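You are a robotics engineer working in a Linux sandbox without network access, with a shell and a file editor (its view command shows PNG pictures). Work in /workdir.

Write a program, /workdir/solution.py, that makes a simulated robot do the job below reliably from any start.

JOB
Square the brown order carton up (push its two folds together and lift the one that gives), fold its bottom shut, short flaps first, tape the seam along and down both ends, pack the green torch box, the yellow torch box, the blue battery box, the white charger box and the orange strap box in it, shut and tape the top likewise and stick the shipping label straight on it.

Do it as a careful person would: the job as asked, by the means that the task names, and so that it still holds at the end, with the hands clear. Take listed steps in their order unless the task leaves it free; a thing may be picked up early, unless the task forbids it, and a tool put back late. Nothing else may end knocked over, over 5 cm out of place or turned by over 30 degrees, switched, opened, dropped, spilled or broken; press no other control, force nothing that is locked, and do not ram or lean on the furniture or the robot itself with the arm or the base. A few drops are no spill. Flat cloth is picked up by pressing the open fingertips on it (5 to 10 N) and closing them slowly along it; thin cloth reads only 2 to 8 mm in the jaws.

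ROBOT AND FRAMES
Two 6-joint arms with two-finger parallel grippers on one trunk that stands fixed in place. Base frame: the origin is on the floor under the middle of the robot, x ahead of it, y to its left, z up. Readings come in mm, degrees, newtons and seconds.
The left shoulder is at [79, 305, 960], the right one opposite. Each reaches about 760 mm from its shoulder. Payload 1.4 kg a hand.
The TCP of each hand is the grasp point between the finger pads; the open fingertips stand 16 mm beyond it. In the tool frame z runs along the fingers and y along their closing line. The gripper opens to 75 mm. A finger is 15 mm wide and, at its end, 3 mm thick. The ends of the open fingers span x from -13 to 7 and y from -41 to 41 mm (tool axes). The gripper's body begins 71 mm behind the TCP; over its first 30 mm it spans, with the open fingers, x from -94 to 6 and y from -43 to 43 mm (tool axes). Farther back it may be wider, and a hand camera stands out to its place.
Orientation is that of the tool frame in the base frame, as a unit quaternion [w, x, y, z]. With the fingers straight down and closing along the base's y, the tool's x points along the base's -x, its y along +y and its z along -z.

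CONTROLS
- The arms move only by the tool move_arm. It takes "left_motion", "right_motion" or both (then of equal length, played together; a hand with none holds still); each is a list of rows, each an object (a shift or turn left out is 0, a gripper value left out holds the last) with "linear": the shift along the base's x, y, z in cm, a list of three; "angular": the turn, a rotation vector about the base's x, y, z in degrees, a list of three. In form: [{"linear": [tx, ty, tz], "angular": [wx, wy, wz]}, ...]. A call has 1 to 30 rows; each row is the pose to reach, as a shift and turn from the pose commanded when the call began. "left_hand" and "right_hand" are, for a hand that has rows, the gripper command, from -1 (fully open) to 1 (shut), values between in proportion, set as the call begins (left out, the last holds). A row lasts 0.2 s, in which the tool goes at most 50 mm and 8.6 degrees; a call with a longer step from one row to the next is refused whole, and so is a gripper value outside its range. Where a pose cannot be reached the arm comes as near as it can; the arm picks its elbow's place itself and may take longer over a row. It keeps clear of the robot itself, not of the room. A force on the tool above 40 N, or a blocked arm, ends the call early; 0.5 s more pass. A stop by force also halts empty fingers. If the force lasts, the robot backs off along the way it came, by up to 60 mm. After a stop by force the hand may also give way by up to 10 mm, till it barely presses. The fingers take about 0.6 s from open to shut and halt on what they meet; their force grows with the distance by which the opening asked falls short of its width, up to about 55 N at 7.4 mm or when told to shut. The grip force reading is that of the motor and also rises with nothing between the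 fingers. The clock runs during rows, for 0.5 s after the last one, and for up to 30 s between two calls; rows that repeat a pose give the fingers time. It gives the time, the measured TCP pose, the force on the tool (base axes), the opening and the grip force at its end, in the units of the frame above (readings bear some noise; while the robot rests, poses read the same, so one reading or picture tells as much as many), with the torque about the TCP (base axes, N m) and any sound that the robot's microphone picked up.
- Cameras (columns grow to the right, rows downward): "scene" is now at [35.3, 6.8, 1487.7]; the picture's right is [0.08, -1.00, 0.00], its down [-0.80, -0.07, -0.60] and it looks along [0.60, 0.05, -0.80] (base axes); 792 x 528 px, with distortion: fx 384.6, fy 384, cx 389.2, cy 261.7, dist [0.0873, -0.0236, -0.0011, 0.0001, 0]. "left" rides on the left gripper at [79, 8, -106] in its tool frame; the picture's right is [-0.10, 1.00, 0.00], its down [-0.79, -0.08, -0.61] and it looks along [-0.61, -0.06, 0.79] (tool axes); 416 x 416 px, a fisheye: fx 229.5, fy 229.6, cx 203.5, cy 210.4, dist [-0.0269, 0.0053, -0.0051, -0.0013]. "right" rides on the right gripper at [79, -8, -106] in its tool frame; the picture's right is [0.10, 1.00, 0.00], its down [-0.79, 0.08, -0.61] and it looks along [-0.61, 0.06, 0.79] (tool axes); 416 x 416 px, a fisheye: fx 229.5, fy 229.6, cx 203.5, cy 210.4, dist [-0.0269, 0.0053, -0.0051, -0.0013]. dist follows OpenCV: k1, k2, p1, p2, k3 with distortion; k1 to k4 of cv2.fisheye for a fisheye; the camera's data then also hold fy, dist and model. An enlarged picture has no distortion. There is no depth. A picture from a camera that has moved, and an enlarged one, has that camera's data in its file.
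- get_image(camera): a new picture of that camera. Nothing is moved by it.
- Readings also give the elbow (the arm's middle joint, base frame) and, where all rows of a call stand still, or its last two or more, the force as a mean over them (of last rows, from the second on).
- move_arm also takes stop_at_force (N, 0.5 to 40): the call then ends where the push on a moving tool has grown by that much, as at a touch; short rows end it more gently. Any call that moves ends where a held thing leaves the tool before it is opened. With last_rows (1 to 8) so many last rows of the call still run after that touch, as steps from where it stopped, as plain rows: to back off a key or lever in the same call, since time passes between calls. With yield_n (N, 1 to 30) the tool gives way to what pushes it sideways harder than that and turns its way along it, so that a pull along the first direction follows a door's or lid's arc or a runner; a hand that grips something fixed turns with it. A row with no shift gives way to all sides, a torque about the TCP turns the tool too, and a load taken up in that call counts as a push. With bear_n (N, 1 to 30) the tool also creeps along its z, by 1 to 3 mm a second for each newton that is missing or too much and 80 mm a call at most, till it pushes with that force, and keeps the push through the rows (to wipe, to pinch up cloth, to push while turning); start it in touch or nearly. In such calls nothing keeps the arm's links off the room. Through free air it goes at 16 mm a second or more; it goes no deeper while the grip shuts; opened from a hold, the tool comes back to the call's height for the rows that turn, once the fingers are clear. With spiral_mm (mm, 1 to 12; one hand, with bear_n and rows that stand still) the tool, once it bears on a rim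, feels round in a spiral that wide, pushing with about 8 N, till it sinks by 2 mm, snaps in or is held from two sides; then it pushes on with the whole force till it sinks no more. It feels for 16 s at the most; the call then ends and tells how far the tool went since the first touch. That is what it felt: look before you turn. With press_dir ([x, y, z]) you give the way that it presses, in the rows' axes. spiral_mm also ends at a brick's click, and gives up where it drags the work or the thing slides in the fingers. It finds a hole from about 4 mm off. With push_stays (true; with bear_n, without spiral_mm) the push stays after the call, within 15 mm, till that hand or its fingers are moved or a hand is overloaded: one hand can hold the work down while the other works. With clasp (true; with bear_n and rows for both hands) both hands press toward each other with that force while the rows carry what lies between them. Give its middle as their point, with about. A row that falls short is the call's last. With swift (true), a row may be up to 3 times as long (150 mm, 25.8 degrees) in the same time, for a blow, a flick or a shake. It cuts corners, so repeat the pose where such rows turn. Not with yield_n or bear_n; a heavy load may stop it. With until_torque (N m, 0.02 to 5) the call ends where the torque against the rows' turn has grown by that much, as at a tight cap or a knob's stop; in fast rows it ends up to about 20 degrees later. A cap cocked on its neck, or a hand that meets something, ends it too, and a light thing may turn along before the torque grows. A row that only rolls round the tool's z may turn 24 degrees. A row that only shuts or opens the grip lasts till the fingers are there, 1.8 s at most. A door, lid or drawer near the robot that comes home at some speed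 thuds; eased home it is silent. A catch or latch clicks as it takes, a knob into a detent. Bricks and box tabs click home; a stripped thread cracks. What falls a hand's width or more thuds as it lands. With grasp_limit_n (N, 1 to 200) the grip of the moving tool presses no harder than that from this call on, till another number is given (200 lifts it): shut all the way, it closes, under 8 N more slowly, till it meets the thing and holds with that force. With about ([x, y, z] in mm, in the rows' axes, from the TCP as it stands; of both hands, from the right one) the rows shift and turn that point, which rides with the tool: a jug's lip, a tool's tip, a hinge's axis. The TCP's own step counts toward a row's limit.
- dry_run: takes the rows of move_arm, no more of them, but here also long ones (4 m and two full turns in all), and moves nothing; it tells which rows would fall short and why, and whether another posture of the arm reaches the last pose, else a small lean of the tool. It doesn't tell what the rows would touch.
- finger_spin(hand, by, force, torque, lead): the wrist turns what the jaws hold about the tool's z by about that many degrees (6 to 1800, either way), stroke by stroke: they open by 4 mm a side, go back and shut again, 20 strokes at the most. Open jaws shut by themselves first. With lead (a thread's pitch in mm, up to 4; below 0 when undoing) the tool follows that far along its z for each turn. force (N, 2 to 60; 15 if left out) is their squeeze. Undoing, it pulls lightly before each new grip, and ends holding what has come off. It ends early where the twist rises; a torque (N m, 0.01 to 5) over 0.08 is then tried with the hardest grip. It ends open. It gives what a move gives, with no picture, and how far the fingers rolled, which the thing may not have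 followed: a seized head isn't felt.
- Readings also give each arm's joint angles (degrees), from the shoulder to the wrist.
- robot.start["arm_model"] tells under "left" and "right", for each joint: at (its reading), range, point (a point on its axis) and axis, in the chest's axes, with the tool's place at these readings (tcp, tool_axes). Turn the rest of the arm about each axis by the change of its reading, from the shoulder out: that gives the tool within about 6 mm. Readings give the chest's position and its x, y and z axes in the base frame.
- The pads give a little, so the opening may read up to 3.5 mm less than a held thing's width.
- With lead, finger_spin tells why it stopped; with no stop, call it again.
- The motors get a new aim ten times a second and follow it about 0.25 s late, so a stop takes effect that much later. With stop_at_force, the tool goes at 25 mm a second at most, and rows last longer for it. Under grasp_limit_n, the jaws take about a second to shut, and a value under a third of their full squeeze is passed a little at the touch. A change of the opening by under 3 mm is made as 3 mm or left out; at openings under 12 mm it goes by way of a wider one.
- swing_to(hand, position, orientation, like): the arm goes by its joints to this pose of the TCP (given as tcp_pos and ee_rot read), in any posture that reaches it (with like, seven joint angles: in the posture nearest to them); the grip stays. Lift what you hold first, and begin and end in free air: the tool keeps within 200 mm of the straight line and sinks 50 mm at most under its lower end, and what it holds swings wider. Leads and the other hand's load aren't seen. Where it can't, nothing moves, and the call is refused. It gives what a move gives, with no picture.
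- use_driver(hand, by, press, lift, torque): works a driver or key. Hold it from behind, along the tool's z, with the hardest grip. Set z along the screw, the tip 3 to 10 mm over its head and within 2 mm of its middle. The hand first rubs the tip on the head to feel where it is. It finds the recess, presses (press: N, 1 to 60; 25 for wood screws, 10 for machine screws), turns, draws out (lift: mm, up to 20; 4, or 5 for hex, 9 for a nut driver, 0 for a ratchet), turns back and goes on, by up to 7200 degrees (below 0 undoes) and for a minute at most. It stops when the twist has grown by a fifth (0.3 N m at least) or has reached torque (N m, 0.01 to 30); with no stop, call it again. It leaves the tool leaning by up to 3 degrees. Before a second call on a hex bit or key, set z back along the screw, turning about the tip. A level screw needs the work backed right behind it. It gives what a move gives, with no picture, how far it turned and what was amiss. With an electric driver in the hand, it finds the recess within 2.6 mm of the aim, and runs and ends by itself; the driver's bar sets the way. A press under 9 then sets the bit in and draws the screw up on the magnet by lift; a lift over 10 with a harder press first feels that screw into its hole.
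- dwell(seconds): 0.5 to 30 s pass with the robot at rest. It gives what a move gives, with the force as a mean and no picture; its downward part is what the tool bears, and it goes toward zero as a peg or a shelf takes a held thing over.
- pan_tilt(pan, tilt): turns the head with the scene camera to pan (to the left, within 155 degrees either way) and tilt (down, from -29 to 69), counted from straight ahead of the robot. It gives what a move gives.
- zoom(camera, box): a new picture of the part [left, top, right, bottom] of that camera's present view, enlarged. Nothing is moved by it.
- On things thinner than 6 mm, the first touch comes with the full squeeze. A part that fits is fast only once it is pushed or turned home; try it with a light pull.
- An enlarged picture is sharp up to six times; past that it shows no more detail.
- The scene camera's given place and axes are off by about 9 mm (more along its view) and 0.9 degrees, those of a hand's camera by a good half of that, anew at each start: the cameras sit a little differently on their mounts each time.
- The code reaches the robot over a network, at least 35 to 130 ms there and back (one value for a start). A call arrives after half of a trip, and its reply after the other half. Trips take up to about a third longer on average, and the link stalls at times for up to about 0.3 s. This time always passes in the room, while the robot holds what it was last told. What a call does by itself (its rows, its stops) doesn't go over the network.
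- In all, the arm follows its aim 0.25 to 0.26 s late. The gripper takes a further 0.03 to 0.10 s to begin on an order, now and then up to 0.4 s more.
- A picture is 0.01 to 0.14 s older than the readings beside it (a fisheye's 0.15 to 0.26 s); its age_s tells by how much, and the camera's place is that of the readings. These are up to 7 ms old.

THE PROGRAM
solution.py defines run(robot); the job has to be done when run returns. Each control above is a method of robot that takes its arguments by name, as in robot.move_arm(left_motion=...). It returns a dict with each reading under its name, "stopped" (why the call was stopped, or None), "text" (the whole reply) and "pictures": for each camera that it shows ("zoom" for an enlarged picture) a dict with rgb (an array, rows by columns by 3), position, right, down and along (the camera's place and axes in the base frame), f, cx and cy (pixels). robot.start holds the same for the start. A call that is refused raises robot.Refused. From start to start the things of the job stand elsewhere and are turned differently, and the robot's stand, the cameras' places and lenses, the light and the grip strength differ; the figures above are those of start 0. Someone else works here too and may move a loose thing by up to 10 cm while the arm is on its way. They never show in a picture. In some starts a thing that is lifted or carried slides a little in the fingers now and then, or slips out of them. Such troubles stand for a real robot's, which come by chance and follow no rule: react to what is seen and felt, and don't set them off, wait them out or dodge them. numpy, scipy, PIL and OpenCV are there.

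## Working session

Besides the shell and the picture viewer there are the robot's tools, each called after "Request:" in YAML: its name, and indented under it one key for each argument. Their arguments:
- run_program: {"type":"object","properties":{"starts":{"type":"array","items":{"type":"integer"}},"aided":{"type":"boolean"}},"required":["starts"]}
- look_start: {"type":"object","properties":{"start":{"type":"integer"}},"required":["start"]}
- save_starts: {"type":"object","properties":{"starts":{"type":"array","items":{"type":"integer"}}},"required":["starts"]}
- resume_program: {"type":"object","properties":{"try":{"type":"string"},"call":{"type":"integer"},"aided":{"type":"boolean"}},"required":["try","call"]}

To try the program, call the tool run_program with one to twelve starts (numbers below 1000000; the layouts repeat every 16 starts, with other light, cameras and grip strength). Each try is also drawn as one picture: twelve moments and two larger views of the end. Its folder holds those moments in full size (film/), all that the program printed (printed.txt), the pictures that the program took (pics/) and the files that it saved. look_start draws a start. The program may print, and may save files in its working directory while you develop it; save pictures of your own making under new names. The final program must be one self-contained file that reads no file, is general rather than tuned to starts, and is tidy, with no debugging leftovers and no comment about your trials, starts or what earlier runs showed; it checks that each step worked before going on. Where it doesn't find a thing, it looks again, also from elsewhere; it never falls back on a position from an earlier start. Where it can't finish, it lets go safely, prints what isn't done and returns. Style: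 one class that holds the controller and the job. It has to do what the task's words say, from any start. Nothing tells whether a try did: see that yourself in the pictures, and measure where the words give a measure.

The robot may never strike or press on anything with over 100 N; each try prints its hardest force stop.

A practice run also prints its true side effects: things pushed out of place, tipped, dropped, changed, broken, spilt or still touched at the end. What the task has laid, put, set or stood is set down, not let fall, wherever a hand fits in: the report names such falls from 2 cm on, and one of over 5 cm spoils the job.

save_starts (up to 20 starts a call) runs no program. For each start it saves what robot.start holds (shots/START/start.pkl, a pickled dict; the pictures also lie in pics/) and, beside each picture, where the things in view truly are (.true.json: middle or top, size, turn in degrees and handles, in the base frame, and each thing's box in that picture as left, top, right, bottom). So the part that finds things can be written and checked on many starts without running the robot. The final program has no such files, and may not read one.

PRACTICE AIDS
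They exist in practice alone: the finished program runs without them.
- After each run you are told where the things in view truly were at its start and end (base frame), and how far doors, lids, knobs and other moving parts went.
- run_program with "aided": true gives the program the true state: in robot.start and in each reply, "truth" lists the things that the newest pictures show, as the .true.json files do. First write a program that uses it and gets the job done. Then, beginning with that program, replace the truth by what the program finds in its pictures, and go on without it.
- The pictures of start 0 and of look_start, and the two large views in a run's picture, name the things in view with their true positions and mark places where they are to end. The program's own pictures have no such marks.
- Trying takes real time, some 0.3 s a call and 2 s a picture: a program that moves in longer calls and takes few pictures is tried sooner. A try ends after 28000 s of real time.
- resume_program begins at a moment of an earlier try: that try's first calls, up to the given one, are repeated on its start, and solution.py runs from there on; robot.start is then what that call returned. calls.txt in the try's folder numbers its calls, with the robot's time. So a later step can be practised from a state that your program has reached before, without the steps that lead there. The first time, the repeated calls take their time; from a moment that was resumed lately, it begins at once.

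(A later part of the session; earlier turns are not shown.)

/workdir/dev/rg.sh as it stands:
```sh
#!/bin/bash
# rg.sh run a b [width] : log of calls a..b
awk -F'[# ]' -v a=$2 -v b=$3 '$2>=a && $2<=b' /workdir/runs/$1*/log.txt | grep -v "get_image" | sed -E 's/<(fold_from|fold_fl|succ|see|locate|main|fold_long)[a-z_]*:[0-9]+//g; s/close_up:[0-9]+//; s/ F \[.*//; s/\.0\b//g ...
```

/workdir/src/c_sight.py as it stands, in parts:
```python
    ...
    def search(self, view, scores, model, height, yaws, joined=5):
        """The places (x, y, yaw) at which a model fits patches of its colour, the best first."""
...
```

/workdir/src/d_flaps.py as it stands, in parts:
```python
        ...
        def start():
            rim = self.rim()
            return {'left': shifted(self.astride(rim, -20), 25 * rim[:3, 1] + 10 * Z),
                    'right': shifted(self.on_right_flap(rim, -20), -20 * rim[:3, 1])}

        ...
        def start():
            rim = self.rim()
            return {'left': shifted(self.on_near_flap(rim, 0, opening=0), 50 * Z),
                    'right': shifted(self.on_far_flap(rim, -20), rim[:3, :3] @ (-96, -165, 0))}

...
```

```bash
cd /workdir; sed -n 1,330p src/a_base.py
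```

```text
"""Sets up, packs, tapes and labels an order carton with two arms.

Lengths are in mm, angles in degrees and forces in N. Poses are 4 x 4 matrices in the base frame.
A solid is a (pose, half sizes) pair; beads are rows of (x, y, z, radius).
"""
import contextlib
import functools
import itertools
import re

import cv2
import numpy as np
from scipy.optimize import least_squares, minimize
from scipy.spatial.transform import Rotation

X, Y, Z = np.eye(3)
TABLE = 740.0
BOARD_TOP = TABLE + 8.0

# The arms
HANDS = ('left', 'right')
SIDE = {'left': 1.0, 'right': -1.0}
OTHER = {'left': 'right', 'right': 'left'}
LEFT_SHOULDER = np.array([60.0, 300.0, 960.0])
JOINT_LOW = np.array([-148.0, -88.0, 2.0, -88.0, 2.0, -118.0])
JOINT_HIGH = np.array([173.0, 118.0, 175.0, 88.0, 178.0, 118.0])
JOINT_STIFFNESS = np.array([80.0, 80.0, 80.0, 10.0, 10.0, 10.0])  # N m per radian
PARKED = np.array([-75.0, 0.0, 88.0, 80.0, 90.0, -20.0])
ALOFT = np.array([-25.0, -10.0, 55.0, 60.0, 90.0, 0.0])
WRIST_TO_TCP = np.array([44.0, 0.0, 166.3])
FULL_OPENING = 75.0
LOAD_SAG = {'left': 10.0, 'right': 38.0}  # how far a box, and the tape gun, hang below their commanded places
LONGEST_LAG = 100.0  # an arm that stays much farther behind its command counts as blocked

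# The carton, between its creases
LENGTH, WIDTH, DEPTH, FLAP, CARD = 250.0, 180.0, 96.5, 90.0, 3.5
OPEN, SHUT = (0.0,) * 4, (90.0,) * 4  # angles of the near, far, left and right flap
SPLAYED, BENT, HALF_SHUT = (-2.0, -2.0, 0.0, 0.0), (-2.0, -2.0, 40.0, 40.0), (55.0, 55.0, 85.0, 85.0)
ASTRIDE_SEAM = 60.0  # the jaws' opening with a finger on each long flap

GOODS = {'green': (172.0, 56.0, 56.0), 'yellow': (172.0, 56.0, 56.0), 'blue': (72.0, 40.0, 22.0),
         'white': (70.0, 40.0, 34.0), 'orange': (66.0, 36.0, 24.0)}
TORCHES, SMALL_GOODS = ('green', 'yellow'), ('blue', 'white', 'orange')
BOX_SQUEEZE = 14.0  # a full squeeze would crush a box

# The label, and its profiles from the pinched end on: distance from its middle and height
LABEL_SIZE = (114.0, 76.0)
LABEL_HEIGHT = BOARD_TOP + 75.0
PINCH_DEPTH = 14.0
FLAT = ((-57, 0), (57, 0))
LANDED = ((-57, 9), (-35, 3), (-5, 0), (57, 0))
LANDING = ((-56, 29), (-22, 15), (18, 4), (55, 0))
HANGING = ((-55, 67), (-22, 49), (8, 24), (32, -2))

# The tape gun, in a frame at its middle with x toward the roller and z up as it lies
GUN_HEIGHT = BOARD_TOP + 29.0
GUN_WEIGHT = 4.5
GUN_CENTROID = np.array([12.0, 0.0, 0.0])
ROLLER = np.array([141.5, -50.5, 0.0])
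AT_WALL = LENGTH / 2 + CARD + 12.0  # how far the roller's axis is from the carton's middle on an end wall
TAIL = 64.0  # how far the roller goes down an end wall
HIGH_SLANT, LOW_SLANT = 14.0, 7.0  # grips for the carton standing on its flaps, and on its bottom

OUTLINE_GAIN = 8.0  # a drawn outline is a little fat: as if the flat carton were this much nearer

# Ranges of hue, saturation and brightness relative to the table top
COLOURS = {
    'brown': ((-9, 20), (0.29, 1.8), (-3, 3)),
    'red': ((-40, -8), (0.6, 9), (-3, 3)),
    'green': ((85, 150), (0.3, 9), (-3, 3)),
    'yellow': ((16, 45), (0.55, 9), (-3, 3)),
    'orange': ((-6, 16), (0.65, 9), (-3, 3)),
    'tape': ((-4, 20), (0.85, 9), (-3, 3)),
    'blue': ((165, 215), (0.24, 0.6), (-0.7, 3)),
    'pale blue': ((135, 215), (0.11, 0.6), (0.02, 3)),
    'deep blue': ((165, 215), (0.5, 9), (-3, 3)),
    'white': ((-999, 999), (-1, 0.27), (0.15, 3)),
    'dark': ((-999, 999), (-1, 0.4), (-9, -0.55)),
    'slate': ((140, 220), (0.06, 0.24), (-0.95, -0.05)),
}


# ---------------------------------------------------------------- geometry

def vec(*values):
    return np.array(values, float)


def unit(v):
    return np.asarray(v, float) / np.linalg.norm(v)


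def rot(axis, degrees):
    """Rotation about an axis; an array of angles gives a stack of matrices."""
    skew = np.cross(np.eye(3), unit(axis))
    angle = np.radians(np.asarray(degrees, float))[..., None, None]
    return np.eye(3) + np.sin(angle) * skew + (1 - np.cos(angle)) * (skew @ skew)


def to_rotvec(R):
    return np.degrees(Rotation.from_matrix(R).as_rotvec())


def from_rotvec(v):
    return Rotation.from_rotvec(np.radians(v)).as_matrix()


def frame(z, x):
    """Rotation with the given z axis whose x axis is nearest to x."""
    z = unit(z)
    x = unit(x - z * np.dot(x, z))
    return np.column_stack([x, np.cross(z, x), z])


def pose(p=(0, 0, 0), R=np.eye(3)):
    p = np.asarray(p, float)
    T = np.zeros(np.broadcast_shapes(p.shape[:-1], R.shape[:-2]) + (4, 4))
    T[..., :3, :3], T[..., :3, 3], T[..., 3, 3] = R, p, 1
    return T


def level(x, y, yaw, z=TABLE):
    return pose((x, y, z), rot(Z, yaw))


def heading(T):
    return np.degrees(np.arctan2(T[1, 0], T[0, 0]))


def wrap(angle, period=360):
    return (angle + period / 2) % period - period / 2


def inverse(T):
    return pose(-T[:3, :3].T @ T[:3, 3], T[:3, :3].T)


def apply(T, points):
    return np.asarray(points, float) @ T[:3, :3].T + T[:3, 3]


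def shifted(T, shift):
    return pose(T[..., :3, 3] + shift, T[..., :3, :3])


def blend(A, B, share):
    turn = from_rotvec(share * to_rotvec(B[:3, :3] @ A[:3, :3].T))
    return pose(A[:3, 3] + share * (B[:3, 3] - A[:3, 3]), turn @ A[:3, :3])


def rows_between(A, B, step, turn):
    """How many rows of the given length it takes from one pose to another."""
    return max(np.linalg.norm(A[:3, 3] - B[:3, 3]) / step, np.linalg.norm(to_rotvec(B[:3, :3] @ A[:3, :3].T)) / turn)


def solid(T, centre, size):
    return T @ pose(centre), np.asarray(size, float) / 2


def corners(solids):
    signs = np.array(list(itertools.product((-1, 1), repeat=3)))
    return [apply(T, signs * half) for T, half in solids]


def strung(*capsules):
    """Beads along capsules, each given as (one end, other end, radius)."""
    rows = []
    for a, b, radius in capsules:
        count = int(np.ceil(np.linalg.norm(np.subtract(b, a)) / max(radius, 12))) + 1
        rows.append(np.linspace((*a, radius), (*b, radius), count))
    return np.vstack(rows)


def placed(T, beads):
    centres = beads[:, :3] @ np.swapaxes(T[..., :3, :3], -1, -2) + T[..., None, :3, 3]
    return np.concatenate([centres, np.broadcast_to(beads[:, 3:], centres.shape[:-1] + (1,))], -1)


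def gap_to_solids(beads, solids, floor=TABLE):
    """Least distance from each set of beads to the table and the solids."""
    gaps = beads[..., 2] - floor
    for T, half in solids:
        beyond = np.abs((beads[..., :3] - T[:3, 3]) @ T[:3, :3]) - half
        outside = np.maximum(beyond, 0)
        gaps = np.minimum(gaps, np.sqrt(np.einsum('...i,...i', outside, outside)) + np.minimum(beyond.max(-1), 0))
    return (gaps - beads[..., 3]).min(-1)


def gap_to_beads(beads, others):
    a, b = beads[..., :3], others[:, :3]
    squares = (a * a).sum(-1)[..., None] + (b * b).sum(-1) - 2 * a @ b.T
    return ((np.sqrt(np.maximum(squares, 0)) - others[:, 3]).min(-1) - beads[..., 3]).min(-1)


# ---------------------------------------------------------------- the arms

DOWN = frame(-Z, -X)
LINK_BEADS = (strung(((0, 0, 0), (0, 0, 264), 38)),
              strung(((0, -16, 0), (-60, -16, 0), 42), ((0, 16, 0), (-60, 16, 0), 42), ((-60, -14, 50), (-60, 14, 50), 40),
                     ((-60, 0, 70), (-60, 0, 245), 38), ((-60, -15, 245), (-60, 15, 245), 36)),
              strung(((0, 0, 0), (0, 0, 74), 30), ((-65, 0, 74), (0, 0, 74), 30)))
UPPER_BEADS = len(LINK_BEADS[0]) + 8  # upper arm and elbow: these stay clear of the bench
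TRUNK = [solid(pose(), (-110, 0, 900), (280, 400, 1400)), solid(pose(), (0, 0, 435), (330, 560, 870))]


def links(hand, q):
    """Frames of the upper arm, forearm, wrist link and tool for joint angles (or a stack of them)."""
    sign = -SIDE[hand]
    q = np.moveaxis(np.asarray(q, float), -1, 0)
    upper = pose((60, -300 * sign, 960), rot(Z, sign * q[0])) @ pose((20, 0, 0), rot(Y, q[1]))
    fore = upper @ pose((0, 0, 264), rot(Y, q[2]))
    wrist = fore @ pose((-60, 0, 245), rot(Y, q[3]))
    tool = wrist @ pose((0, 0, 74), rot(X, sign * (q[4] - 90)) @ rot(Z, sign * q[5])) @ pose(WRIST_TO_TCP)
    return upper, fore, wrist, tool


def forward(hand, q):
    return links(hand, q)[3]


def solve(hand, T):
    """Joint angles for a tool pose (or a stack), and their margin from the limits: negative where out of reach."""
    sign = -SIDE[hand]
    T = np.asarray(T)
    R = T[..., :3, :3]
    wrist = T[..., :3, 3] - R @ WRIST_TO_TCP - (60, -300 * sign, 960)
    yaw = np.arctan2(wrist[..., 1], wrist[..., 0])
    M = rot(Z, -np.degrees(yaw)) @ R
    lean = -np.arcsin(np.clip(M[..., 1, 2], -1, 1))
    pitch = (np.arctan2(M[..., 0, 2], M[..., 2, 2]) + 1.2) % (2 * np.pi) - 1.2
    roll = np.arctan2(M[..., 1, 0], M[..., 1, 1])
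    radius = np.hypot(wrist[..., 0], wrist[..., 1])
    out, up = radius - 20 - 74 * np.sin(pitch), wrist[..., 2] - 74 * np.cos(pitch)
    upper, fore, span = 264.0, np.hypot(60, 245), np.hypot(out, up)
    bend = np.arccos(np.clip((span ** 2 - upper ** 2 - fore ** 2) / (2 * upper * fore), -1, 1))
    shoulder = np.arctan2(out, up) - np.arctan2(fore * np.sin(bend), upper + fore * np.cos(bend))
    elbow = bend + np.arctan2(60, 245)
    q = np.degrees(np.stack([sign * yaw, shoulder, elbow, pitch - shoulder - elbow, np.pi / 2 + sign * lean, sign * roll], -1))
    margin = np.minimum(q - JOINT_LOW, JOINT_HIGH - q).min(-1)
    return q, np.minimum(np.minimum(margin, 0.7 * (upper + fore - span)), 0.5 * (radius - 30))


def jacobian(hand, q, point):
    """Joint torques (N m) per newton pushed at a point."""
    upper, fore, wrist, tool = links(hand, q)
    sign, hub = -SIDE[hand], apply(wrist, (0, 0, 74))
    axes = [sign * Z, upper[:3, 1], upper[:3, 1], upper[:3, 1], sign * wrist[:3, 0], sign * tool[:3, 2]]
    pivots = [vec(60, -300 * sign, 960), upper[:3, 3], fore[:3, 3], wrist[:3, 3], hub, hub]
    return np.cross(axes, point - np.array(pivots)) / 1000


def loaded(hand, T, *pushes):
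    """The pose to command so that the soft arm rests at T while it exerts each (force, point)."""
    q, margin = solve(hand, T)
    if margin < -5:
        return T
    torques = sum(jacobian(hand, q, point) @ force for force, point in pushes)
    return forward(hand, q + np.degrees(torques / JOINT_STIFFNESS))


def within_reach(hand, T, axis):
    """The pose, turned about an axis through the TCP by as little as brings it within reach."""
    poses = pose(T[:3, 3], rot(axis, np.arange(0, 40, 2)) @ T[:3, :3])
    return poses[np.minimum(solve(hand, poses)[1], 6).argmax()]


def reachable(hand, T):
    """The pose itself or, beyond a joint's limit, the least lean of it that keeps the fingertips in place."""
    def miss(q):
        P = forward(hand, q)
        return np.concatenate([apply(P, (0, 0, 12)) - apply(T, (0, 0, 12)), 0.5 * to_rotvec(P[:3, :3] @ T[:3, :3].T)])

    q, margin = solve(hand, T)
    if margin >= 0:
        return T
    low = np.maximum(JOINT_LOW, (-180, -180, 20, -180, 0, -180))
    nearest = least_squares(miss, q.clip(low + 1, JOINT_HIGH - 1), bounds=(low + 0.1, JOINT_HIGH - 0.1))
    if np.linalg.norm(nearest.fun) > 10:
        raise RuntimeError(f'the {hand} arm does not reach that far')
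    return forward(hand, nearest.x)


def hand_beads(hand, opening):
    camera = (85, 8 * SIDE[hand], -118)
    parts = [((-44, 0, -170), (-44, 0, -95), 31), ((-20, -20, -80), (-20, 20, -80), 27), ((-68, -20, -80), (-68, 20, -80), 27),
             ((-90, 0, -112), (-90, 0, -112), 22), (camera, camera, 24), ((15, 0, -118), (55, 0, -118), 14)]
    for side in (1, -1):
        for back, z, out, radius in ((-72, -55, 10, 15), (-38, -33, 6, 12), (-20, -12, 3, 8), (0, 9, 1, 6)):
            y = side * (opening / 2 + out)
            parts.append(((back, y, z), (7 - radius, y, z), radius))
    return strung(*parts)


def at_tip(tip, R, x=-3.0, y=0.0):
    """Tool pose that has the given point of its fingertips at tip."""
    return pose(tip - R @ vec(x, y, 16), R)


# ---------------------------------------------------------------- the things

def carton_solids(body, shear, upper, lower):
    """Walls and flaps. body is at the middle of the walls, with z along the tube and y along its length."""
    across, along = WIDTH / 2 * np.sin(np.radians(shear)), WIDTH / 2 * np.cos(np.radians(shear))
    walls = ((level(-across, along, 180, 0), LENGTH, DEPTH), (level(across, -along, 0, 0), LENGTH, DEPTH),
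             (level(0, LENGTH / 2, shear, 0), WIDTH, DEPTH - 8), (level(0, -LENGTH / 2, shear + 180, 0), WIDTH, DEPTH - 8))
    solids = []
    for (wall, span, depth), up, down in zip(walls, upper, lower):
        wall = body @ wall @ pose((CARD / 2, 0, 0))
        solids.append(solid(wall, (0, 0, 0), (CARD, span + CARD, depth)))
        for end, angle in ((1, up), (-1, down)):
            hinge = wall @ pose((0, 0, end * depth / 2), rot(Y, -end * angle))
            solids.append(solid(hinge, (0, 0, end * FLAP / 2), (CARD, span - 3, FLAP)))
    return solids


def on_flap(angle, reach, off=5.0):
    """How far inward and upward of its crease a point lies that is just off a flap's outer face."""
    sin, cos = np.sin(np.radians(angle)), np.cos(np.radians(angle))
    return reach * sin - off * cos, reach * cos + off * sin


def into_flap(angle, inward):
    return inward * np.cos(np.radians(angle)) - Z * np.sin(np.radians(angle))


def over_end(hand, tip, pitch, slew, roll=0.0, across=0.0):
    """A hand that points in over its end of the carton; tip lies `across` from its jaws' middle, toward the far side."""
    side = SIDE[hand]
    return at_tip(tip, rot(Z, side * slew) @ rot(X, side * pitch) @ rot(Y, roll) @ frame(-side * Y, -Z), 5, side * across)
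```

```bash
cd /workdir; cat > tmp/turns.py <<'E'
import glob,re,os
for d in sorted(glob.glob('/workdir/runs/1[2-5]*')):
    f=d+'/log.txt'
    if not os.path.exists(f): continue
    L=open(f).read().split('\n')
    m=re.search(r'start(\d+)',d); 
    if not m: continue
    s=int(m.group(1)); out=[]; step=None
    for i,l in enumerate(L):
        k=re.match(r'#\d+ STEP (\d+)',l)
        if k: step=int(k.group(1))
        if step in(3,6,7) and 'carry_carton' in l and ' r p ' in l and 'turn_carton' in l and 'zoom' in L[i+1]:
            hp=[float(x) for x in re.search(r'p \[([^\]]*)\]',l).group(1).split()]
            lp=[float(x) for x in re.search(r'p \[([^\]]*)\]',L[i-1]).group(1).split()]
            nx=next((x for x in L[i+1:i+4] if 'see_carton' in x.split()[1:2]),None)
            if nx:
                p=[float(x) for x in re.search(r'\[([^\]]*)\]',nx).group(1).split()]
                sh=re.search(r'\] ([\d.]+)',nx).group(1)
                out.append('%d:%+3.0f %+3.0f %+3.0f%s'%(step,p[0]-(hp[0]+lp[0])/2,p[1]-(hp[1]+lp[1])/2,p[2],' s'+sh if step==3 else ''))
            else: out.append('%d:FAIL'%step)
    if out: print('S%-2d'%(s%16),os.path.basename(d)[:3],s,' | '.join(out))
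E
python3 tmp/turns.py | sort -k1.2n | cut -c1-110; cat src/d_flaps.py
```

```text
S0  127 16 3: -2  -3  +5 s84.4
S0  136 16 3: +0  -4  +5 s84.6
S0  138 48 3: +1  -5  +4 s85.3 | 6:+19  -4  +1 | 7: +4  -2  +1
S0  147 64 3: +1  -4  +5 s85.0
S0  158 80 3: +2  -4  +3 s86.4 | 6:+20  -2  +2 | 7: +5  -3  +1
S1  138 49 3: -3  -6 +12 s71.8
S1  147 49 3: -4  -5 +12 s72.2
S2  124 18 3: +9  -2  +2 s88.4
S2  125 18 3:+10  -3  +1 s89.2
S2  136 18 3:+10  -2  +2 s88.0
S2  137 18 3: +9  -3  +2 s87.9
S2  138 50 3: +8  -2  +3 s87.6 | 6:+23  -5  +2 | 7: +7  -3  +2
S2  158 82 3: +9  -2  +2 s87.5 | 6:+21  -7  +0 | 7: +7  -2  +2
S3  138 51 3:FAIL
S3  147 51 3: -8  -7 +10 s74.7
S3  147 67 3:FAIL
S3  158 83 3:FAIL
S4  120 20 3: +6  +1  +0 s85.9
S4  125 20 3: +7  +1  -0 s87.2
S4  127 20 3: +7  +1  -0 s87.0
S4  138 52 3: +8  -0  +0 s86.4 | 6:+31  -2  -1 | 7: +9  +0  -1
S4  158 68 3: +5  +0  +0 s86.6 | 6:+23  +0  -0 | 7: +7  -2  -1
S5  138 53 3: -6  -2  +3 s86.5
S5  147 53 3: -5  -3  +2 s87.2
S5  158 69 3: -5  -2  +3 s87.0 | 6:+10  -3  +1 | 7: -5  -2  +1
S6  147 54 3:+15  +1  +0 s88.0
S6  158 70 3:+15  +2  -0 s88.3 | 6:+31  -1  -1 | 7:+13  -1  -0
S7  138 55 3: -6  -3  +5 s82.0 | 6: +8  +0  +2 | 7: -8  -1  +1
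S7  158 71 3: -6  -3  +4 s82.7 | 6: +6  +1  +1 | 7: -8  -1  +1
S8  125 24 3: +4  -5  +4 s80.9
S8  127 24 3: +1  -5  +4 s80.1
S8  136 24 3: +1  -5  +4 s80.5
S8  137 24 3: +2  -8  +4 s80.7 | 6:+23  -6  +2 | 7: +5  -2  +2
S8  138 56 3: +5  -7  +4 s80.9 | 6:+19  -3  +4 | 7: +5  -3  +3
S9  147 57 3: -3  -6  +3 s86.6
S9  158 73 3: -2  -4  +3 s86.4 | 6:+12  -4  +1 | 7: -1  -2  +2
S10 120 26 3:+116  -5  -3 s92.3
S10 124 26 3: +3  +2  -4 s95.2
S10 137 26 3: +4  +2  -4 s95.5 | 6:+20  +5  -2 | 7: +2  +0  -2
S10 138 58 3: +4  +2  -4 s94.1 | 6:+21  +4  -0 | 7: +1  -0  -2
S10 147 58 3: +6  +2  -3 s93.6
S11 138 59 3: +2  +4  -6 s94.8 | 6:+19  +3  -4 | 7: -0  +2  -4
S11 158 75 3: +3  +5  -6 s94.8 | 6:+17  +2  -4 | 7: +0  +4  -5
S12 147 60 3: +3  -6  +5 s81.8
S12 158 76 3: +5  -4  +5 s81.4 | 6:+22  -0  +4 | 7: +5  -3  +4
S13 147 61 3: +6  -9 +13 s75.0
S13 158 77 3: +5  -9 +14 s74.5 | 6: +4  -7  +4 | 7: +9  -2  +8
S14 120 30 3: -5  -1  +2 s85.9
S14 124 30 3: -6  -2  +2 s86.4
S14 138 62 3: -4  -2  +2 s86.3 | 6:+12  -3  +1 | 7: -2  -2  -0
S15 136 31 3:+12  +1  -3 s94.3
S15 158 79 3:FAIL
    # ------------------------------------------------------------ the flaps

    def rim(self):
        """Frame at the middle of the creases of the upper flaps."""
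        return self.body() @ pose(Z * DEPTH / 2)

    def work_place(self):
        """Where the flaps are folded: clear of the table's edge and the tools board, and turned so that the right arm reaches the left end."""
        for y in range(0, 80, 3):
            place = vec(438, y, 1 + 0.07 * y) if self.lower == OPEN else vec(447, y, 3 + 0.15 * y)
            right_end = strung(((-WIDTH / 2, -LENGTH / 2, 4), (WIDTH / 2 + 35, -LENGTH / 2, 4), 4))
            if gap_to_solids(placed(level(*place), right_end), self.solids['tools board'], floor=0) > 8:
                break
        return place

    def on_right_flap(self, rim, angle, force=0.0, x=-44.0):
        inward, up = on_flap(angle, np.interp(angle, (22, 75), (62, 52)))
        tip = vec(x, inward - LENGTH / 2, up)
        T = rim @ over_end('right', tip, np.interp(angle, (0, 60), (25, 33)), -6)
        return loaded('right', T, (rim[:3, :3] @ into_flap(angle, Y) * force, apply(rim, tip)))

    def on_far_flap(self, rim, angle, force=0.0, shove=0.0):
        inward, up = on_flap(angle, np.interp(angle, (20, 45, 85), (68, 58, 51)), 8)
        tip = vec(WIDTH / 2 - inward, np.interp(angle, (30, 70), (-10, -40)), up)
        T = rim @ over_end('right', tip, np.interp(angle, (0, 60), (25, 45)), np.interp(angle, (0, 60), (10, 0)))
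        return loaded('right', T, (rim[:3, :3] @ (into_flap(angle, -X) * force - shove * X), apply(rim, tip)))

    def astride(self, rim, angle, force=0.0, roll=0.0, pinch=0.0):
        """The left hand astride the near flap: one finger folds the left flap, and rolling folds the near one with the other.

        As it rolls, the hand slews so that the broad roots of its fingers stay out of the far flap's way.
        """
        inward, up = on_flap(angle, np.interp(angle, (22, 85), (61, 42)))
        tip = vec(np.interp(angle, (0, 75), (-53, -48)) + min(roll, 40) / 6, LENGTH / 2 - inward, up)
        slew = np.interp(angle, (-20, 40), (20, 6)) + np.interp(roll, (40, 100), (0, 10))
        T = rim @ over_end('left', tip, np.interp(roll, (30, 100), (15, 27)), slew, roll, 26 if roll else 37)
        push = rim[:3, :3] @ into_flap(roll / 2, X) * pinch
        return loaded('left', T, (rim[:3, :3] @ into_flap(angle, -Y) * force - push * (1, 1, 0), apply(rim, tip)),
                      (push, apply(T, (-5, -24, 10))))

    def on_near_flap(self, rim, angle, force=0.0, shove=0.0, beyond=0.0, opening=ASTRIDE_SEAM):
        """One left finger on the near flap. With open jaws, the other reaches across the seam and bears on the far flap."""
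        inward, up = on_flap(angle, np.interp(angle, (40, 85), (64, 54)), 7)
        tip = vec(inward - WIDTH / 2, 60, up)
        T = rim @ over_end('left', tip, np.interp(angle, (0, 60), (35, 40)), 0, 0, -opening / 2 - 1)
        return loaded('left', T, (rim[:3, :3] @ (into_flap(angle, X) * force + shove * X), apply(rim, tip)),
                      (-beyond * (Z + 0.3 * rim[:3, 1]), apply(rim, tip + (ASTRIDE_SEAM + 2) * X)))

    def fold_long_flap(self, hand, angle):
        """Follow the far flap down with the right hand, or the near one with the left.

        A finger that runs ahead of the flap slides to the crease, so each push starts from the angle reached,
        and a finger that has slid too far is set anew.
        """
        def push(*stage):
            self.go(**{hand: on_it(self.rim(), *stage)}, step=14, rest=2)
            self.see_carton()
            x, _, z = apply(inverse(self.rim()) @ self.tool(hand), (5, -self.width(hand) / 2, 16))
            inward = WIDTH / 2 + SIDE[hand] * x
            return np.degrees(np.arctan2(inward, z)) + 4, np.hypot(inward, z)

        on_it = functools.partial(self.on_near_flap, opening=self.opening[hand]) if hand == 'left' else self.on_far_flap
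        shove = 1.0
        for _ in range(14):
            wanted = min(angle + 19, 90)
            downward = np.interp(wanted, (45, 75), (0, 1))
            angle, reach = push(wanted, 5.6 + shove * downward, shove * (1 - downward))
            shove += np.clip(0.1 * (wanted - angle), -0.8, 1.0)
            if angle > 66 and reach > 41:
                angle, reach = push(90, 11)
                if angle > 82 and reach > 39:
                    return
            if reach < np.interp(angle, (55, 66), (47, 41)):
                push(0.5 * angle - 25)
                angle, shove = 0.5 * angle - 8, 1.5
        raise RuntimeError('a long flap does not go down')

    def top_values(self, view, image, xs, ys):
        """An image's values on a grid in the plane of the shut flaps."""
        xs, ys = np.meshgrid(xs, ys)
        return sampled(view, image, apply(self.rim(), np.stack([xs, ys, np.full(xs.shape, CARD / 2)], -1)))[0]

    def fold_far_flap(self):
        """It is down once its half of the opening looks as brown and bright as the near flap: the inside is darker."""
        for _ in range(3):
            rim = self.rim()
            shifts = ((-96, -165, 0), (0, -110, 22), (0, 0, 24), (0, 0, 6))
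            behind = [shifted(self.on_far_flap(rim, -20), rim[:3, :3] @ shift) for shift in shifts]
            self.go(right=[shifted(self.tool('right'), 8 * Z), *behind], step=25)
            self.fold_long_flap('right', 0)
            view, ys = self.close_up(self.rim()[:3, 3], 170), np.arange(-15, 21, 5)
            near, far = (np.median(self.top_values(view, view['tones'][2], np.arange(x, x + 31, 5), ys)) for x in (-55, 45))
            if near - far < 0.38 and np.median(self.top_values(view, likeness(view, 'brown'), np.arange(45, 76, 5), ys)) >= 0:
                return
        raise RuntimeError('the far flap does not stay down')

    def spread_flaps(self):
        """Bend the long flaps outward for a moment, since one that leans in would bar the short flaps' way."""
        def inside(angle, force=0.0, rise=0.0):
            rim, pair = self.rim() @ pose(R=rot(Z, 0.7 * force)), {}
            inward, up = on_flap(angle, 68, -5)
            for hand, side in SIDE.items():
                tip = vec(side * (WIDTH / 2 - inward), 30 - side * WIDTH / 2 * np.cos(np.radians(self.shear)), up + rise)
                T = rim @ over_end(hand, tip, 52 - 3 * side, 15 + 17 * side)
                pair[hand] = loaded(hand, T, (-force * rim[:3, :3] @ into_flap(angle, -side * X), apply(rim, tip)))
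            return pair

        self.reach_for(lambda: inside(12, rise=55), self.see_carton, grip={'left': 0, 'right': 0})
        self.go_both([inside(12), inside(0), inside(-8, 3.5), inside(-19, 5.5)], step=12, rest=5)
        self.go_both([inside(-10, 1.5), inside(8, rise=55)], step=15)
        self.set_carton(upper=BENT if self.upper == BENT else SPLAYED)
        self.see_carton()

    def fold_short_flaps(self):
        """Press both short flaps down and keep them there. Returns the rim's frame that the hands go by.

        They only fit into a tube that stands square, and it shears easily. So the right finger is set off from the left one to shear
        it the right way, both push slowly and keep it firmly on the table, and they twist it square halfway and to and fro at the end.
        """
        def pressing(angle, force, twist=0.0, weight=0.0):
            pair = {'left': self.astride(rim, min(angle, 94), 1.15 * force), 'right': self.on_right_flap(rim, angle, force, offset)}
            return {hand: loaded(hand, T, (-SIDE[hand] * twist * rim[:3, 0] - weight * Z, apply(T, (0, 0, 16)))) for hand, T in pair.items()}

        def start():
            rim = self.rim()
            return {'left': shifted(self.astride(rim, -20), 25 * rim[:3, 1] + 10 * Z),
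                    'right': shifted(self.on_right_flap(rim, -20), -20 * rim[:3, 1])}

        def squared():
            twist = 0.0
            for _ in range(10):
                self.see_carton()
                askew = self.shear - 90
                if not 0.9 < abs(askew) < 9:
                    break
                twist = np.clip(max(twist / askew, 0.5 / abs(askew)) * askew + np.clip(0.3 * askew, -0.9, 0.9), -5, 5)
                self.go_both([pressing(45, 4.6, twist)], step=6, rest=2)
            return abs(askew) < 3

        self.reach_for(start, self.see_carton, grip={'left': 70, 'right': 0})
        rim, tube = self.rim(), self.lower == OPEN
        offset = np.clip(-50 - 1.5 * (self.shear - 90), -57, -42)
        self.go_both([pressing(-20, 0), pressing(0, 0)], step=10, rest=0)
        self.go_both([pressing(10, 2), pressing(22, 4, weight=1.5 * tube), pressing(45, 4.6)], step=1.5 if tube else 5)
        self.set_carton(upper=BENT)
        if not tube or squared():
            rim = self.rim()
            self.go_both([pressing(45, 4.6), pressing(75, 5.4), pressing(100, 5.7)], step=10)
            for twist in (3.5, -3.5, 0) if tube else ():
                self.go_both([pressing(100, 5.7, twist)], step=10, rest=2)
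            down = pressing(100, 0)
            if all((self.tool(hand) - down[hand])[2, 3] < 12 for hand in HANDS) and (self.tool('left') - self.tool('right'))[:3, 3] @ rim[:3, 1] < 200:
                return rim
            self.go_both([pressing(75, 3)], step=15, rest=0)
        self.go_both([pressing(40, 2), pressing(10, 0), start()], step=12)
        self.set_carton(shear=90.0)
        raise RuntimeError('the short flaps do not go down')

    def fold_from_open(self):
        """Fold the short flaps, the near flap half over them, and the far flap, on which the right hand stays."""
        self.spread_flaps()
        rim = self.fold_short_flaps()
        self.go(right=[self.on_right_flap(rim, *stage) for stage in ((70, 2), (40, 0), (40, 0, 25), (70, 3.5, 25), (100, 5.7, 25))], step=12)
        self.set_carton(upper=HALF_SHUT)
        try:
            self.go(left=[self.astride(rim, 96, 6.7, *stage) for stage in ((30, 1), (50, 3), (65, 4), (80, 4.5), (100, 5.5))],
                    step=10, turn=5, grip={'left': 45})
            self.grip('left', 49, rest=1)  # jaws that opened last count as empty, so the flap may shift in them
            self.see_carton()
            self.go(right=self.on_right_flap(rim, 80, 0, 25), step=25, rest=0)
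            self.fold_far_flap()
        except RuntimeError:
            self.back_off('right')
            raise
        finally:
            self.go(left=[self.astride(rim, 92, 0, 70), self.astride(rim, 88, 0, 40), shifted(self.astride(rim, 88, 0, 5), 15 * Z)],
                    step=12, grip={'left': ASTRIDE_SEAM})

    def fold_from_half_shut(self):
        """The same where the near flap keeps the short flaps down already."""
        def start():
            rim = self.rim()
            return {'left': shifted(self.on_near_flap(rim, 0, opening=0), 50 * Z),
                    'right': shifted(self.on_far_flap(rim, -20), rim[:3, :3] @ (-96, -165, 0))}

        self.reach_for(start, self.see_carton, grip={'left': 0, 'right': 0})
        self.go(left=[self.on_near_flap(self.rim(), angle, opening=0) for angle in (0, 20)], step=12, rest=0)
        self.fold_long_flap('left', 25)
        self.fold_far_flap()
        self.go(left=[self.on_near_flap(self.rim(), angle, opening=0) for angle in (70, 45, 20, 8)], step=15, rest=0)

    def fold_flaps(self):
        """Fold the short flaps, then the long ones. The left hand stays on them and holds them flat."""
        self.see_carton()
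        self.slide_carton(self.work_place())
        if self.upper == HALF_SHUT:
            self.fold_from_half_shut()
        else:
            self.fold_from_open()
        self.go(left=[self.on_near_flap(self.rim(), angle) for angle in (8, 20)], step=12, rest=0, grip={'left': ASTRIDE_SEAM})
        self.fold_long_flap('left', 25)
        self.go(left=self.on_near_flap(self.rim(), 90, 8, beyond=8), step=12, rest=2)
        off = self.on_far_flap(self.rim(), 90)
        self.go(right=[off, shifted(off, 70 * Z - 60 * self.rim()[:3, 1])], step=20)
        self.holding_flaps = True
        self.set_carton(upper=SHUT, shear=90.0)
        self.see_carton()
```

```bash
cd /workdir; for r in 158_start77 147_start49 147_start51 158_start76 158_start75 158_start70; do echo $r; awk '/STEP 3/{f=1} /STEP 5/{f=0} f' runs/$r/log.txt | grep -E "^#[0-9]+ (see_carton|Trouble|STEP)" | sed -E 's/ err.*\] / /; s/see_carton//; s/ +/ /g' | cut -c1-60 | head -9 | tr '\n' '|'; echo; done; bash dev/rg.sh 158_start77 285 335 150 | grep -E "take_box|close_on|Trouble|!|see_box|descend|grip" | head -50
```

```text
158_start77
#77 STEP 3 stand it bottom up t=125|#80 [416.3 -25. 3.3] 86.5 ('err', array([ 1.3, -1. , -0.2]),|#86 [389.4 -9. 13.5] 74.5 ('err', array([-0.1, -2. , 1.2]), |#86 STEP 4 fold the bottom shut t=148|#87 [390.3 -9.1 13.8] 74.4 ('err', array([ 0.8, -2.1, 1.2]),|#90 [390.2 -9.1 13.8] 74.4 ('err', array([ 0.7, -2.1, 1.2]),|#95 [443.8 -0.2 -2.8] 98.3 ('err', array([ 2.3, 0.3, -0.8]),|#98 [445.2 -1.7 -3.6] 97.2 ('err', array([ 3.7, -1.2, -0.8])|#101 [447.9 5.1 -3.9] 93.3 ('err', array([ 3.9, -1.4, -0.8])|
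147_start49
#77 STEP 3 stand it bottom up t=120|#80 [412.6 -4.3 4.8] 94.5 ('err', array([ 2.1, -0.8, -0.3]),|#86 [379.9 -3.2 11.6] 72.2 ('err', array([ 3.4, -1.7, -0.8])|#86 STEP 4 fold the bottom shut t=143|#87 [379.8 -3.4 11.4] 72.4 ('err', array([ 3.3, -1.9, -0.8])|#90 [380.1 -3. 11.6] 72.1 ('err', array([ 3.6, -1.5, -0.8]),|#95 [440.4 -3.2 -0.3] 94.1 ('err', array([ 3.9, -0.2, -0.8])|#98 [442.3 -5.2 -0. ] 92.1 ('err', array([ 5.8, -2.2, -0.8])|#101 [439.8 -2.2 0.2] 91.1 ('err', array([ 5.8, -1.7, -0.8])|
147_start51
#77 STEP 3 stand it bottom up t=123|#80 [416.7 -29.7 4.1] 94.5 ('err', array([ 1.7, -1.2, -0.3])|#86 [376.1 -6. 9.8] 74.7 ('err', array([-0.4, -2.5, 1.8]), 1|#86 STEP 4 fold the bottom shut t=146|#87 [377. -5.6 10.2] 74.2 ('err', array([ 0.5, -2.1, 1.8]), |#90 [377.9 -5.3 10.6] 74.0 ('err', array([ 1.4, -1.8, 1.8]),|#95 [445.1 -3.4 -1.5] 94.3 ('err', array([ 2.1, -0.9, -0.8])|#98 [446.3 -3.9 -2.1] 93.8 ('err', array([ 3.3, -1.4, -0.8])|#101 [443.9 -1.7 -0. ] 91.7 ('err', array([ 3.9, -1.7, -0.8]|
158_start76
#76 STEP 3 stand it bottom up t=116|#79 [415.9 -63.4 2. ] 94.7 ('err', array([ 1.4, -0.4, -0.3])|#85 [388.4 -3.4 5.2] 81.4 ('err', array([ 3.4, -0.4, -0.8]),|#85 STEP 4 fold the bottom shut t=138|#86 [388.6 -3.7 5.5] 81.3 ('err', array([ 3.6, -0.7, -0.8]),|#89 [388.5 -3.3 5.5] 81.2 ('err', array([ 3.5, -0.3, -0.8]),|#94 [440.6 -1.8 1.4] 88.0 ('err', array([ 2.6, 0.2, -0.8]), |#97 [440.7 -2.8 1.5] 87.3 ('err', array([ 2.7, -0.8, -0.8]),|#100 [443.1 -2.1 0.4] 87.5 ('err', array([ 4.1, -2.1, -0.8])|
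158_start75
#77 STEP 3 stand it bottom up t=125|#80 [419.6 0.4 3. ] 94.8 ('err', array([ 1.6, -0.1, -0.3]), |#86 [386.5 4.1 -5.8] 94.8 ('err', array([ 3. , 0.1, -0.8]), |#86 STEP 4 fold the bottom shut t=148|#87 [386.8 4.1 -5.8] 94.9 ('err', array([ 3.3, 0.1, -0.8]), |#90 [386.7 4. -5.8] 94.9 ('err', array([ 3.2, -0. , -0.8]), |#95 [439.9 1.1 2. ] 85.3 ('err', array([ 1.9, -0.4, -0.8]), |#98 [441.1 0.3 2.2] 84.6 ('err', array([ 3.1, -1.2, -0.8]), |#101 [441. 2.5 3.1] 85.7 ('err', array([ 3.5, -1.5, -0.8]), |
158_start70
#101 STEP 3 stand it bottom up t=191|#104 [ 416.9 -115.1 3.6] 90.5 ('err', array([ 2.4, -1.6, -0.|#110 [398.2 0.9 -0.4] 88.3 ('err', array([ 3.7, -1.1, -0.8])|#110 STEP 4 fold the bottom shut t=213|#111 [398.3 1.1 -0.5] 88.3 ('err', array([ 3.8, -0.9, -0.8])|#114 [398.3 1.1 -0.4] 88.4 ('err', array([ 3.8, -0.9, -0.8])|#119 [439.9 -1.1 2.1] 87.3 ('err', array([ 2.9, -1.1, -0.8])|#122 [440.2 -1.6 2.1] 86.9 ('err', array([ 3.2, -1.6, -0.8])|#125 [444.9 18.4 -2.4] 88.6 ('err', array([ 4.4, -1.6, -0.8]|
#285 draw_nearer:1828<take_box:1854 l p 683.7 430. 858.3 lag 0.5 0.1 4.8
#287 see_box green 652.9 420.7 776. err -0.1 -0.3 0. -0.1
#288 see_box green 652.9 420.8 776. err -0.1 -0.2 0. -0
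#289 travel:838<take_box:1858 l p 640.9 426.8 834.4 lag 1.8 0.2 1.5
#291 descend:749<close_on:1837 l p 643.9 427.1 826.1 lag 2. -1.1 0.4
#292 descend:752<close_on:1837 l p 653.3 423.3 806.8 lag 2. -0.6 -1. 
#293 descend:752<close_on:1837 l p 663.6 422.8 794.6 lag -1.2 -2.4 -10. 
#294 grip:745<close_on:1843 l p 664.3 422.7 790.3 lag -1.8 -2.4 -5.7
#295 ! take_box:1866<pack_box:1942 stopped in row 5 left hand: the held thing left the tool; the commanded pose is now the measured one
#297 Trouble stopped in row 5 left hand: the held thing left the tool; the commanded pose is now the measured one take_box:1866<pack_box:1942
#303 see_box green 653.4 415.6 776. err 0.4 -0.4 0. -0.1
#304 travel:838<take_box:1858 l p 641. 418.6 836.9 lag 2.2 3.3 -1. 
#306 descend:749<close_on:1837 l p 644.9 418.7 828.7 lag 1.5 2.2 -2.2
#307 descend:752<close_on:1837 l p 654.3 420.2 805.4 lag 1. 0.6 -2.2
#308 descend:752<close_on:1837 l p 664.2 420.4 793.1 lag -1.8 -1.9 -11.1
#309 grip:745<close_on:1843 l p 664.8 419.5 789.1 lag -2.4 -1. -7.1
#310 ! take_box:1866<pack_box:1942 stopped in row 5 left hand: the held thing left the tool; the commanded pose is now the measured one
#312 Trouble stopped in row 5 left hand: the held thing left the tool; the commanded pose is now the measured one take_box:1866<pack_box:1942
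#318 see_box green 656.8 411.1 776. err -0.2 0.1 0. -0.6
#319 travel:838<take_box:1858 l p 647.6 407.4 842.5 lag -1.4 1.3 -3.6
#321 descend:749<close_on:1837 l p 650.7 407.8 835.6 lag -1.8 1.3 -6.3
#322 descend:752<close_on:1837 l p 654.8 410. 805.6 lag -1.3 1. -4.3
#323 descend:752<close_on:1837 l p 662.6 410.5 791.3 lag -2.9 1.3 -11.6
#324 grip:745<close_on:1843 l p 662.7 410.5 787.7 lag -3. 1.3 -8. 
#325 ! take_box:1866<pack_box:1942 stopped in row 5 left hand: the held thing left the tool; the commanded pose is now the measured one
#327 Trouble stopped in row 5 left hand: the held thing left the tool; the commanded pose is now the measured one take_box:1866<pack_box:1942
```

```bash
cd /workdir; bash dev/rg.sh 158_start80 215 305 150 | grep -vE "zoom|park" | head -70; sed -n 330,400p src/a_base.py
```

```text
#215 carry_carton:1249<turn_carton:1278 l p 385.1 210.6 835.3 lag -3.5 -21.3 7.4
#215 carry_carton:1249<turn_carton:1278 r p 395.4 -123.9 837.6 lag -4. 23.9 12.5
#217 carry_carton:1250<turn_carton:1278 l p 386.9 237. 807.5 lag -2.2 -20.4 1.3
#217 carry_carton:1250<turn_carton:1278 r p 384.2 -98.3 803.9 lag 2.5 22.2 5.8
#218 carry_carton:1251<turn_carton:1278 l p 386.1 238. 805.8 lag -1.8 -8. -3.5
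#218 carry_carton:1251<turn_carton:1278 r p 383.9 -99.4 803.1 lag 1.6 9.8 -0.3
#219 carry_carton:1252<turn_carton:1278 l p 383.5 268.3 810.2 lag 1.4 0.3 1.9
#219 carry_carton:1252<turn_carton:1278 r p 384.6 -126.2 810. lag 0.3 -2.4 2.1
#220 see_carton 389. 67.6 1.4 90 err 2. -0.4 0. 0 89.3
#220 STEP 8 pack the green box t=450
#223 see_box green 663. 457.1 776. err 0. -0.9 0. 0.3
#224 see_box yellow 574.8 439.9 776. err -0.2 -1.1 0. 0.3
#225 travel:838<draw_nearer:1825 l p 603.9 448.9 847.6 lag 0.7 1.9 -3.1
#226 draw_nearer:1826<make_way:1805 l p 602.7 449.9 812.3 lag -7.3 -2.5 -10.8
#227 draw_nearer:1827<make_way:1805 l p 562.6 441.5 804.4 lag -11.9 -4.5 -9.4
#228 draw_nearer:1828<make_way:1805 l p 579.2 443.9 860.1 lag 0.6 0.5 4.5
#230 see_box yellow 530.8 431.3 776. err -0.2 -0.7 0. -0.4
#231 see_box green 662.9 457. 776. err -0.1 -1. 0. 0.1
#232 travel:838<draw_nearer:1825 l p 690.3 466.4 843.2 lag -1.4 0.5 -0.8
#233 draw_nearer:1826<take_box:1854 l p 688.4 467. 812.5 lag -11.7 -3.9 -20.4
#234 draw_nearer:1827<take_box:1854 l p 652.8 459.7 811.5 lag -22.5 -7.2 -28.2
#235 draw_nearer:1828<take_box:1854 l p 658.6 460.7 858.1 lag 1.3 -1.4 4.4
#237 see_box green 628. 449.9 776. err 0. -1.1 0. -0.6
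#238 see_box green 628.1 449.8 776. err 0.1 -1.2 0. -0.5
#239 travel:838<take_box:1858 l p 615.5 444.5 837.8 lag 2. -0.6 -1.9
#240 moved? green False
#241 descend:749<close_on:1837 l p 618.4 446.1 828. lag 2.5 -1.4 -1.5
#242 descend:752<close_on:1837 l p 628.5 447.5 806.7 lag 2.2 -2.2 -2.8
#243 descend:752<close_on:1837 l p 635.6 448.3 787.3 lag 2.7 -1. -4.5
#244 grip:745<close_on:1843 l p 637.4 448.5 783.8 lag 0.8 -1.2 -1. 
#245 ! take_box:1866<pack_box:1942 stopped in row 5 left hand: the held thing left the tool; the commanded pose is now the measured one
#247 Trouble stopped in row 5 left hand: the held thing left the tool; the commanded pose is now the measured one take_box:1866<pack_box:1942
#248 back_off:847<let_go:2085 l p 626.4 445.3 830.8 lag 0.7 0. 1. 
#249 back_off:847<let_go:2085 r p 117. -567.2 1049.9 lag 0. 0. 0.
#252 STEP 8 pack the green box t=514
#253 see_box green 632.5 450.3 776. err 0.5 -0.7 0. -0.2
#254 travel:838<take_box:1858 l p 623.8 443.6 839.3 lag -1.8 0.9 -3.4
#255 moved? green False
#256 descend:749<close_on:1837 l p 624.4 443.9 827.4 lag 1. 1.5 -0.8
#257 descend:752<close_on:1837 l p 635. 448. 806.7 lag -1.2 0.8 -2.1
#258 descend:752<close_on:1837 l p 639.3 449.3 785.7 lag 2.1 1.5 -2.2
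#259 grip:745<close_on:1843 l p 639.6 449. 785.1 lag 1.7 1.8 -1.6
#260 ! take_box:1866<pack_box:1942 stopped in row 5 left hand: the held thing left the tool; the commanded pose is now the measured one
#262 Trouble stopped in row 5 left hand: the held thing left the tool; the commanded pose is now the measured one take_box:1866<pack_box:1942
#263 back_off:847<let_go:2085 l p 619.3 413.1 829.4 lag 4.6 -0.2 11.9
#264 back_off:847<let_go:2085 r p 116.4 -566.8 1048.9 lag 0. 0. 0.
#267 STEP 8 pack the green box t=538
#279 Trouble the green box is not to be seen locate:945<take_box:1850<pack_box:1942
#280 back_off:847<let_go:2085 l p 115.9 566.5 1045.2 lag -0.3 0.1 0.6
#281 back_off:847<let_go:2085 r p 115.7 -566.9 1048.9 lag 0. 0. 0.
#284 STEP 8 pack the green box t=550
#296 Trouble the green box is not to be seen locate:945<take_box:1850<pack_box:1942
#297 back_off:847<let_go:2085 l p 116.6 565.9 1044.1 lag -0.3 0.7 1.2
#298 back_off:847<let_go:2085 r p 115.7 -566.8 1048.8 lag 0. 0. 0.
#300 END step 8 t=562 cpu=50


def gun_on_seam(y, z, lean, slew, tilt):
    """The gun with its roller at (y, z), leaning ahead along the seam."""
    R = rot(Z, slew) @ rot(Y, tilt) @ rot(X, -lean) @ frame(-X, -Z)
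    return pose(vec(0, y, z) - R @ ROLLER, R)


def handle_grip(slant=None):
    """The tool's pose in the gun's frame: the plain grip, or the reversed one for taping with the fingers at a slant."""
    return pose((-52, -17, -6), rot(Y, -15) @ DOWN if slant is None else rot(Y, slant) @ frame(-Z, X))


def gun_solids(G):
    return [solid(G, (35, 8.5, 0), (108, 62, 58)), solid(G, (35, 8.5, 0), (62, 108, 58)),
            solid(G, (-87, -17, 0), (134, 26, 30)), solid(G, (115, -38, 0), (80, 50, 56))]


def disc(x, y, radius, *heights):
    angles = np.radians(np.arange(0, 360, 15))
    return np.array([(x + radius * np.cos(angle), y + radius * np.sin(angle), z) for z in heights for angle in angles])


def gun_red_parts(G):
    return [apply(G, disc(35, 8.5, 36, 27))] + corners([solid(G, (-87, -17, 0), (130, 21, 26))])


def gun_layers(G, from_behind):
    """What is red or tape on the gun; that with its side plate, which mirrors the tape; what is red; and the bare roller."""
    roll, red = apply(G, disc(35, 8.5, 53, -23, 26)), gun_red_parts(G)
    strip = apply(G, np.vstack([disc(*ROLLER[:2], 12, -23), disc(*ROLLER[:2], 12, 24)[9:20], [(72, 46, -23), (72, 46, 24)]]))
    plate = apply(G, [(141, -52, -27), (-25, -29, -27), (-25, 20, -27), (70, 20, -27)])
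    if from_behind:
        return [[roll, *red], [roll, plate, *red], red, [apply(G, disc(*ROLLER[:2], 10, -24, 25))]]
    return [[roll, strip, *red], [roll, strip, plate, *red], red, [apply(G, disc(*ROLLER[:2], 11, 25))]]


GUN_BEADS = strung(((-140, -17, 0), (-20, -17, 0), 17), ((35, 8.5, 0), (35, 8.5, 0), 56), ((70, -30, 0), (118, -40, 0), 30),
                   ((141.5, -50.5, -15), (141.5, -50.5, 15), 13))


def box_grip(size, offset=0.0, lean=0.0, tilt=0.0):
    """The tool's pose in the frame of a box that it holds by its sides, offset from the box's middle."""
    length, _, height = size
    top = pose((-offset, 0, height / 2), rot(X, tilt))
    depth = 28 + 0.45 * abs(tilt) if length > 100 else 11
    return top @ at_tip(-depth * Z, rot(Y, lean) @ frame(-Z, X))


def box_beads(size):
    length, width, height = size
    radius = 0.6 * height
    x, y = length / 2 - 0.7 * radius, max(0, width / 2 - 0.8 * radius)
    return strung(((-x, -y, 0), (x, -y, 0), radius), ((-x, y, 0), (x, y, 0), radius))


def box_layers(T, size, eye):
    """A printed box as seen from eye: the coloured part of its top, its dark bands, the coloured parts of its sides."""
    length, width, height = size
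    eye = apply(inverse(T), eye)
    x, y, _ = np.sign(eye) * size / 2
    bands, sides = [solid(T, (0, -0.375 * width, height / 2), (length, width / 4, 0))], []
    if abs(eye[0]) > length / 2:
        sides.append(solid(T, (x, 0, 0), (0, width, height)))
    if abs(eye[1]) > width / 2:
        sides.append(solid(T, (0, y, height / 8), (length, 0, 0.75 * height)))
        bands.append(solid(T, (0, y, -0.375 * height), (length, 0, height / 4)))
    return [corners([solid(T, (0, width / 8, height / 2), (length, 0.75 * width, 0))]), corners(bands), corners(sides)]


def label_parts(L, profile):
```

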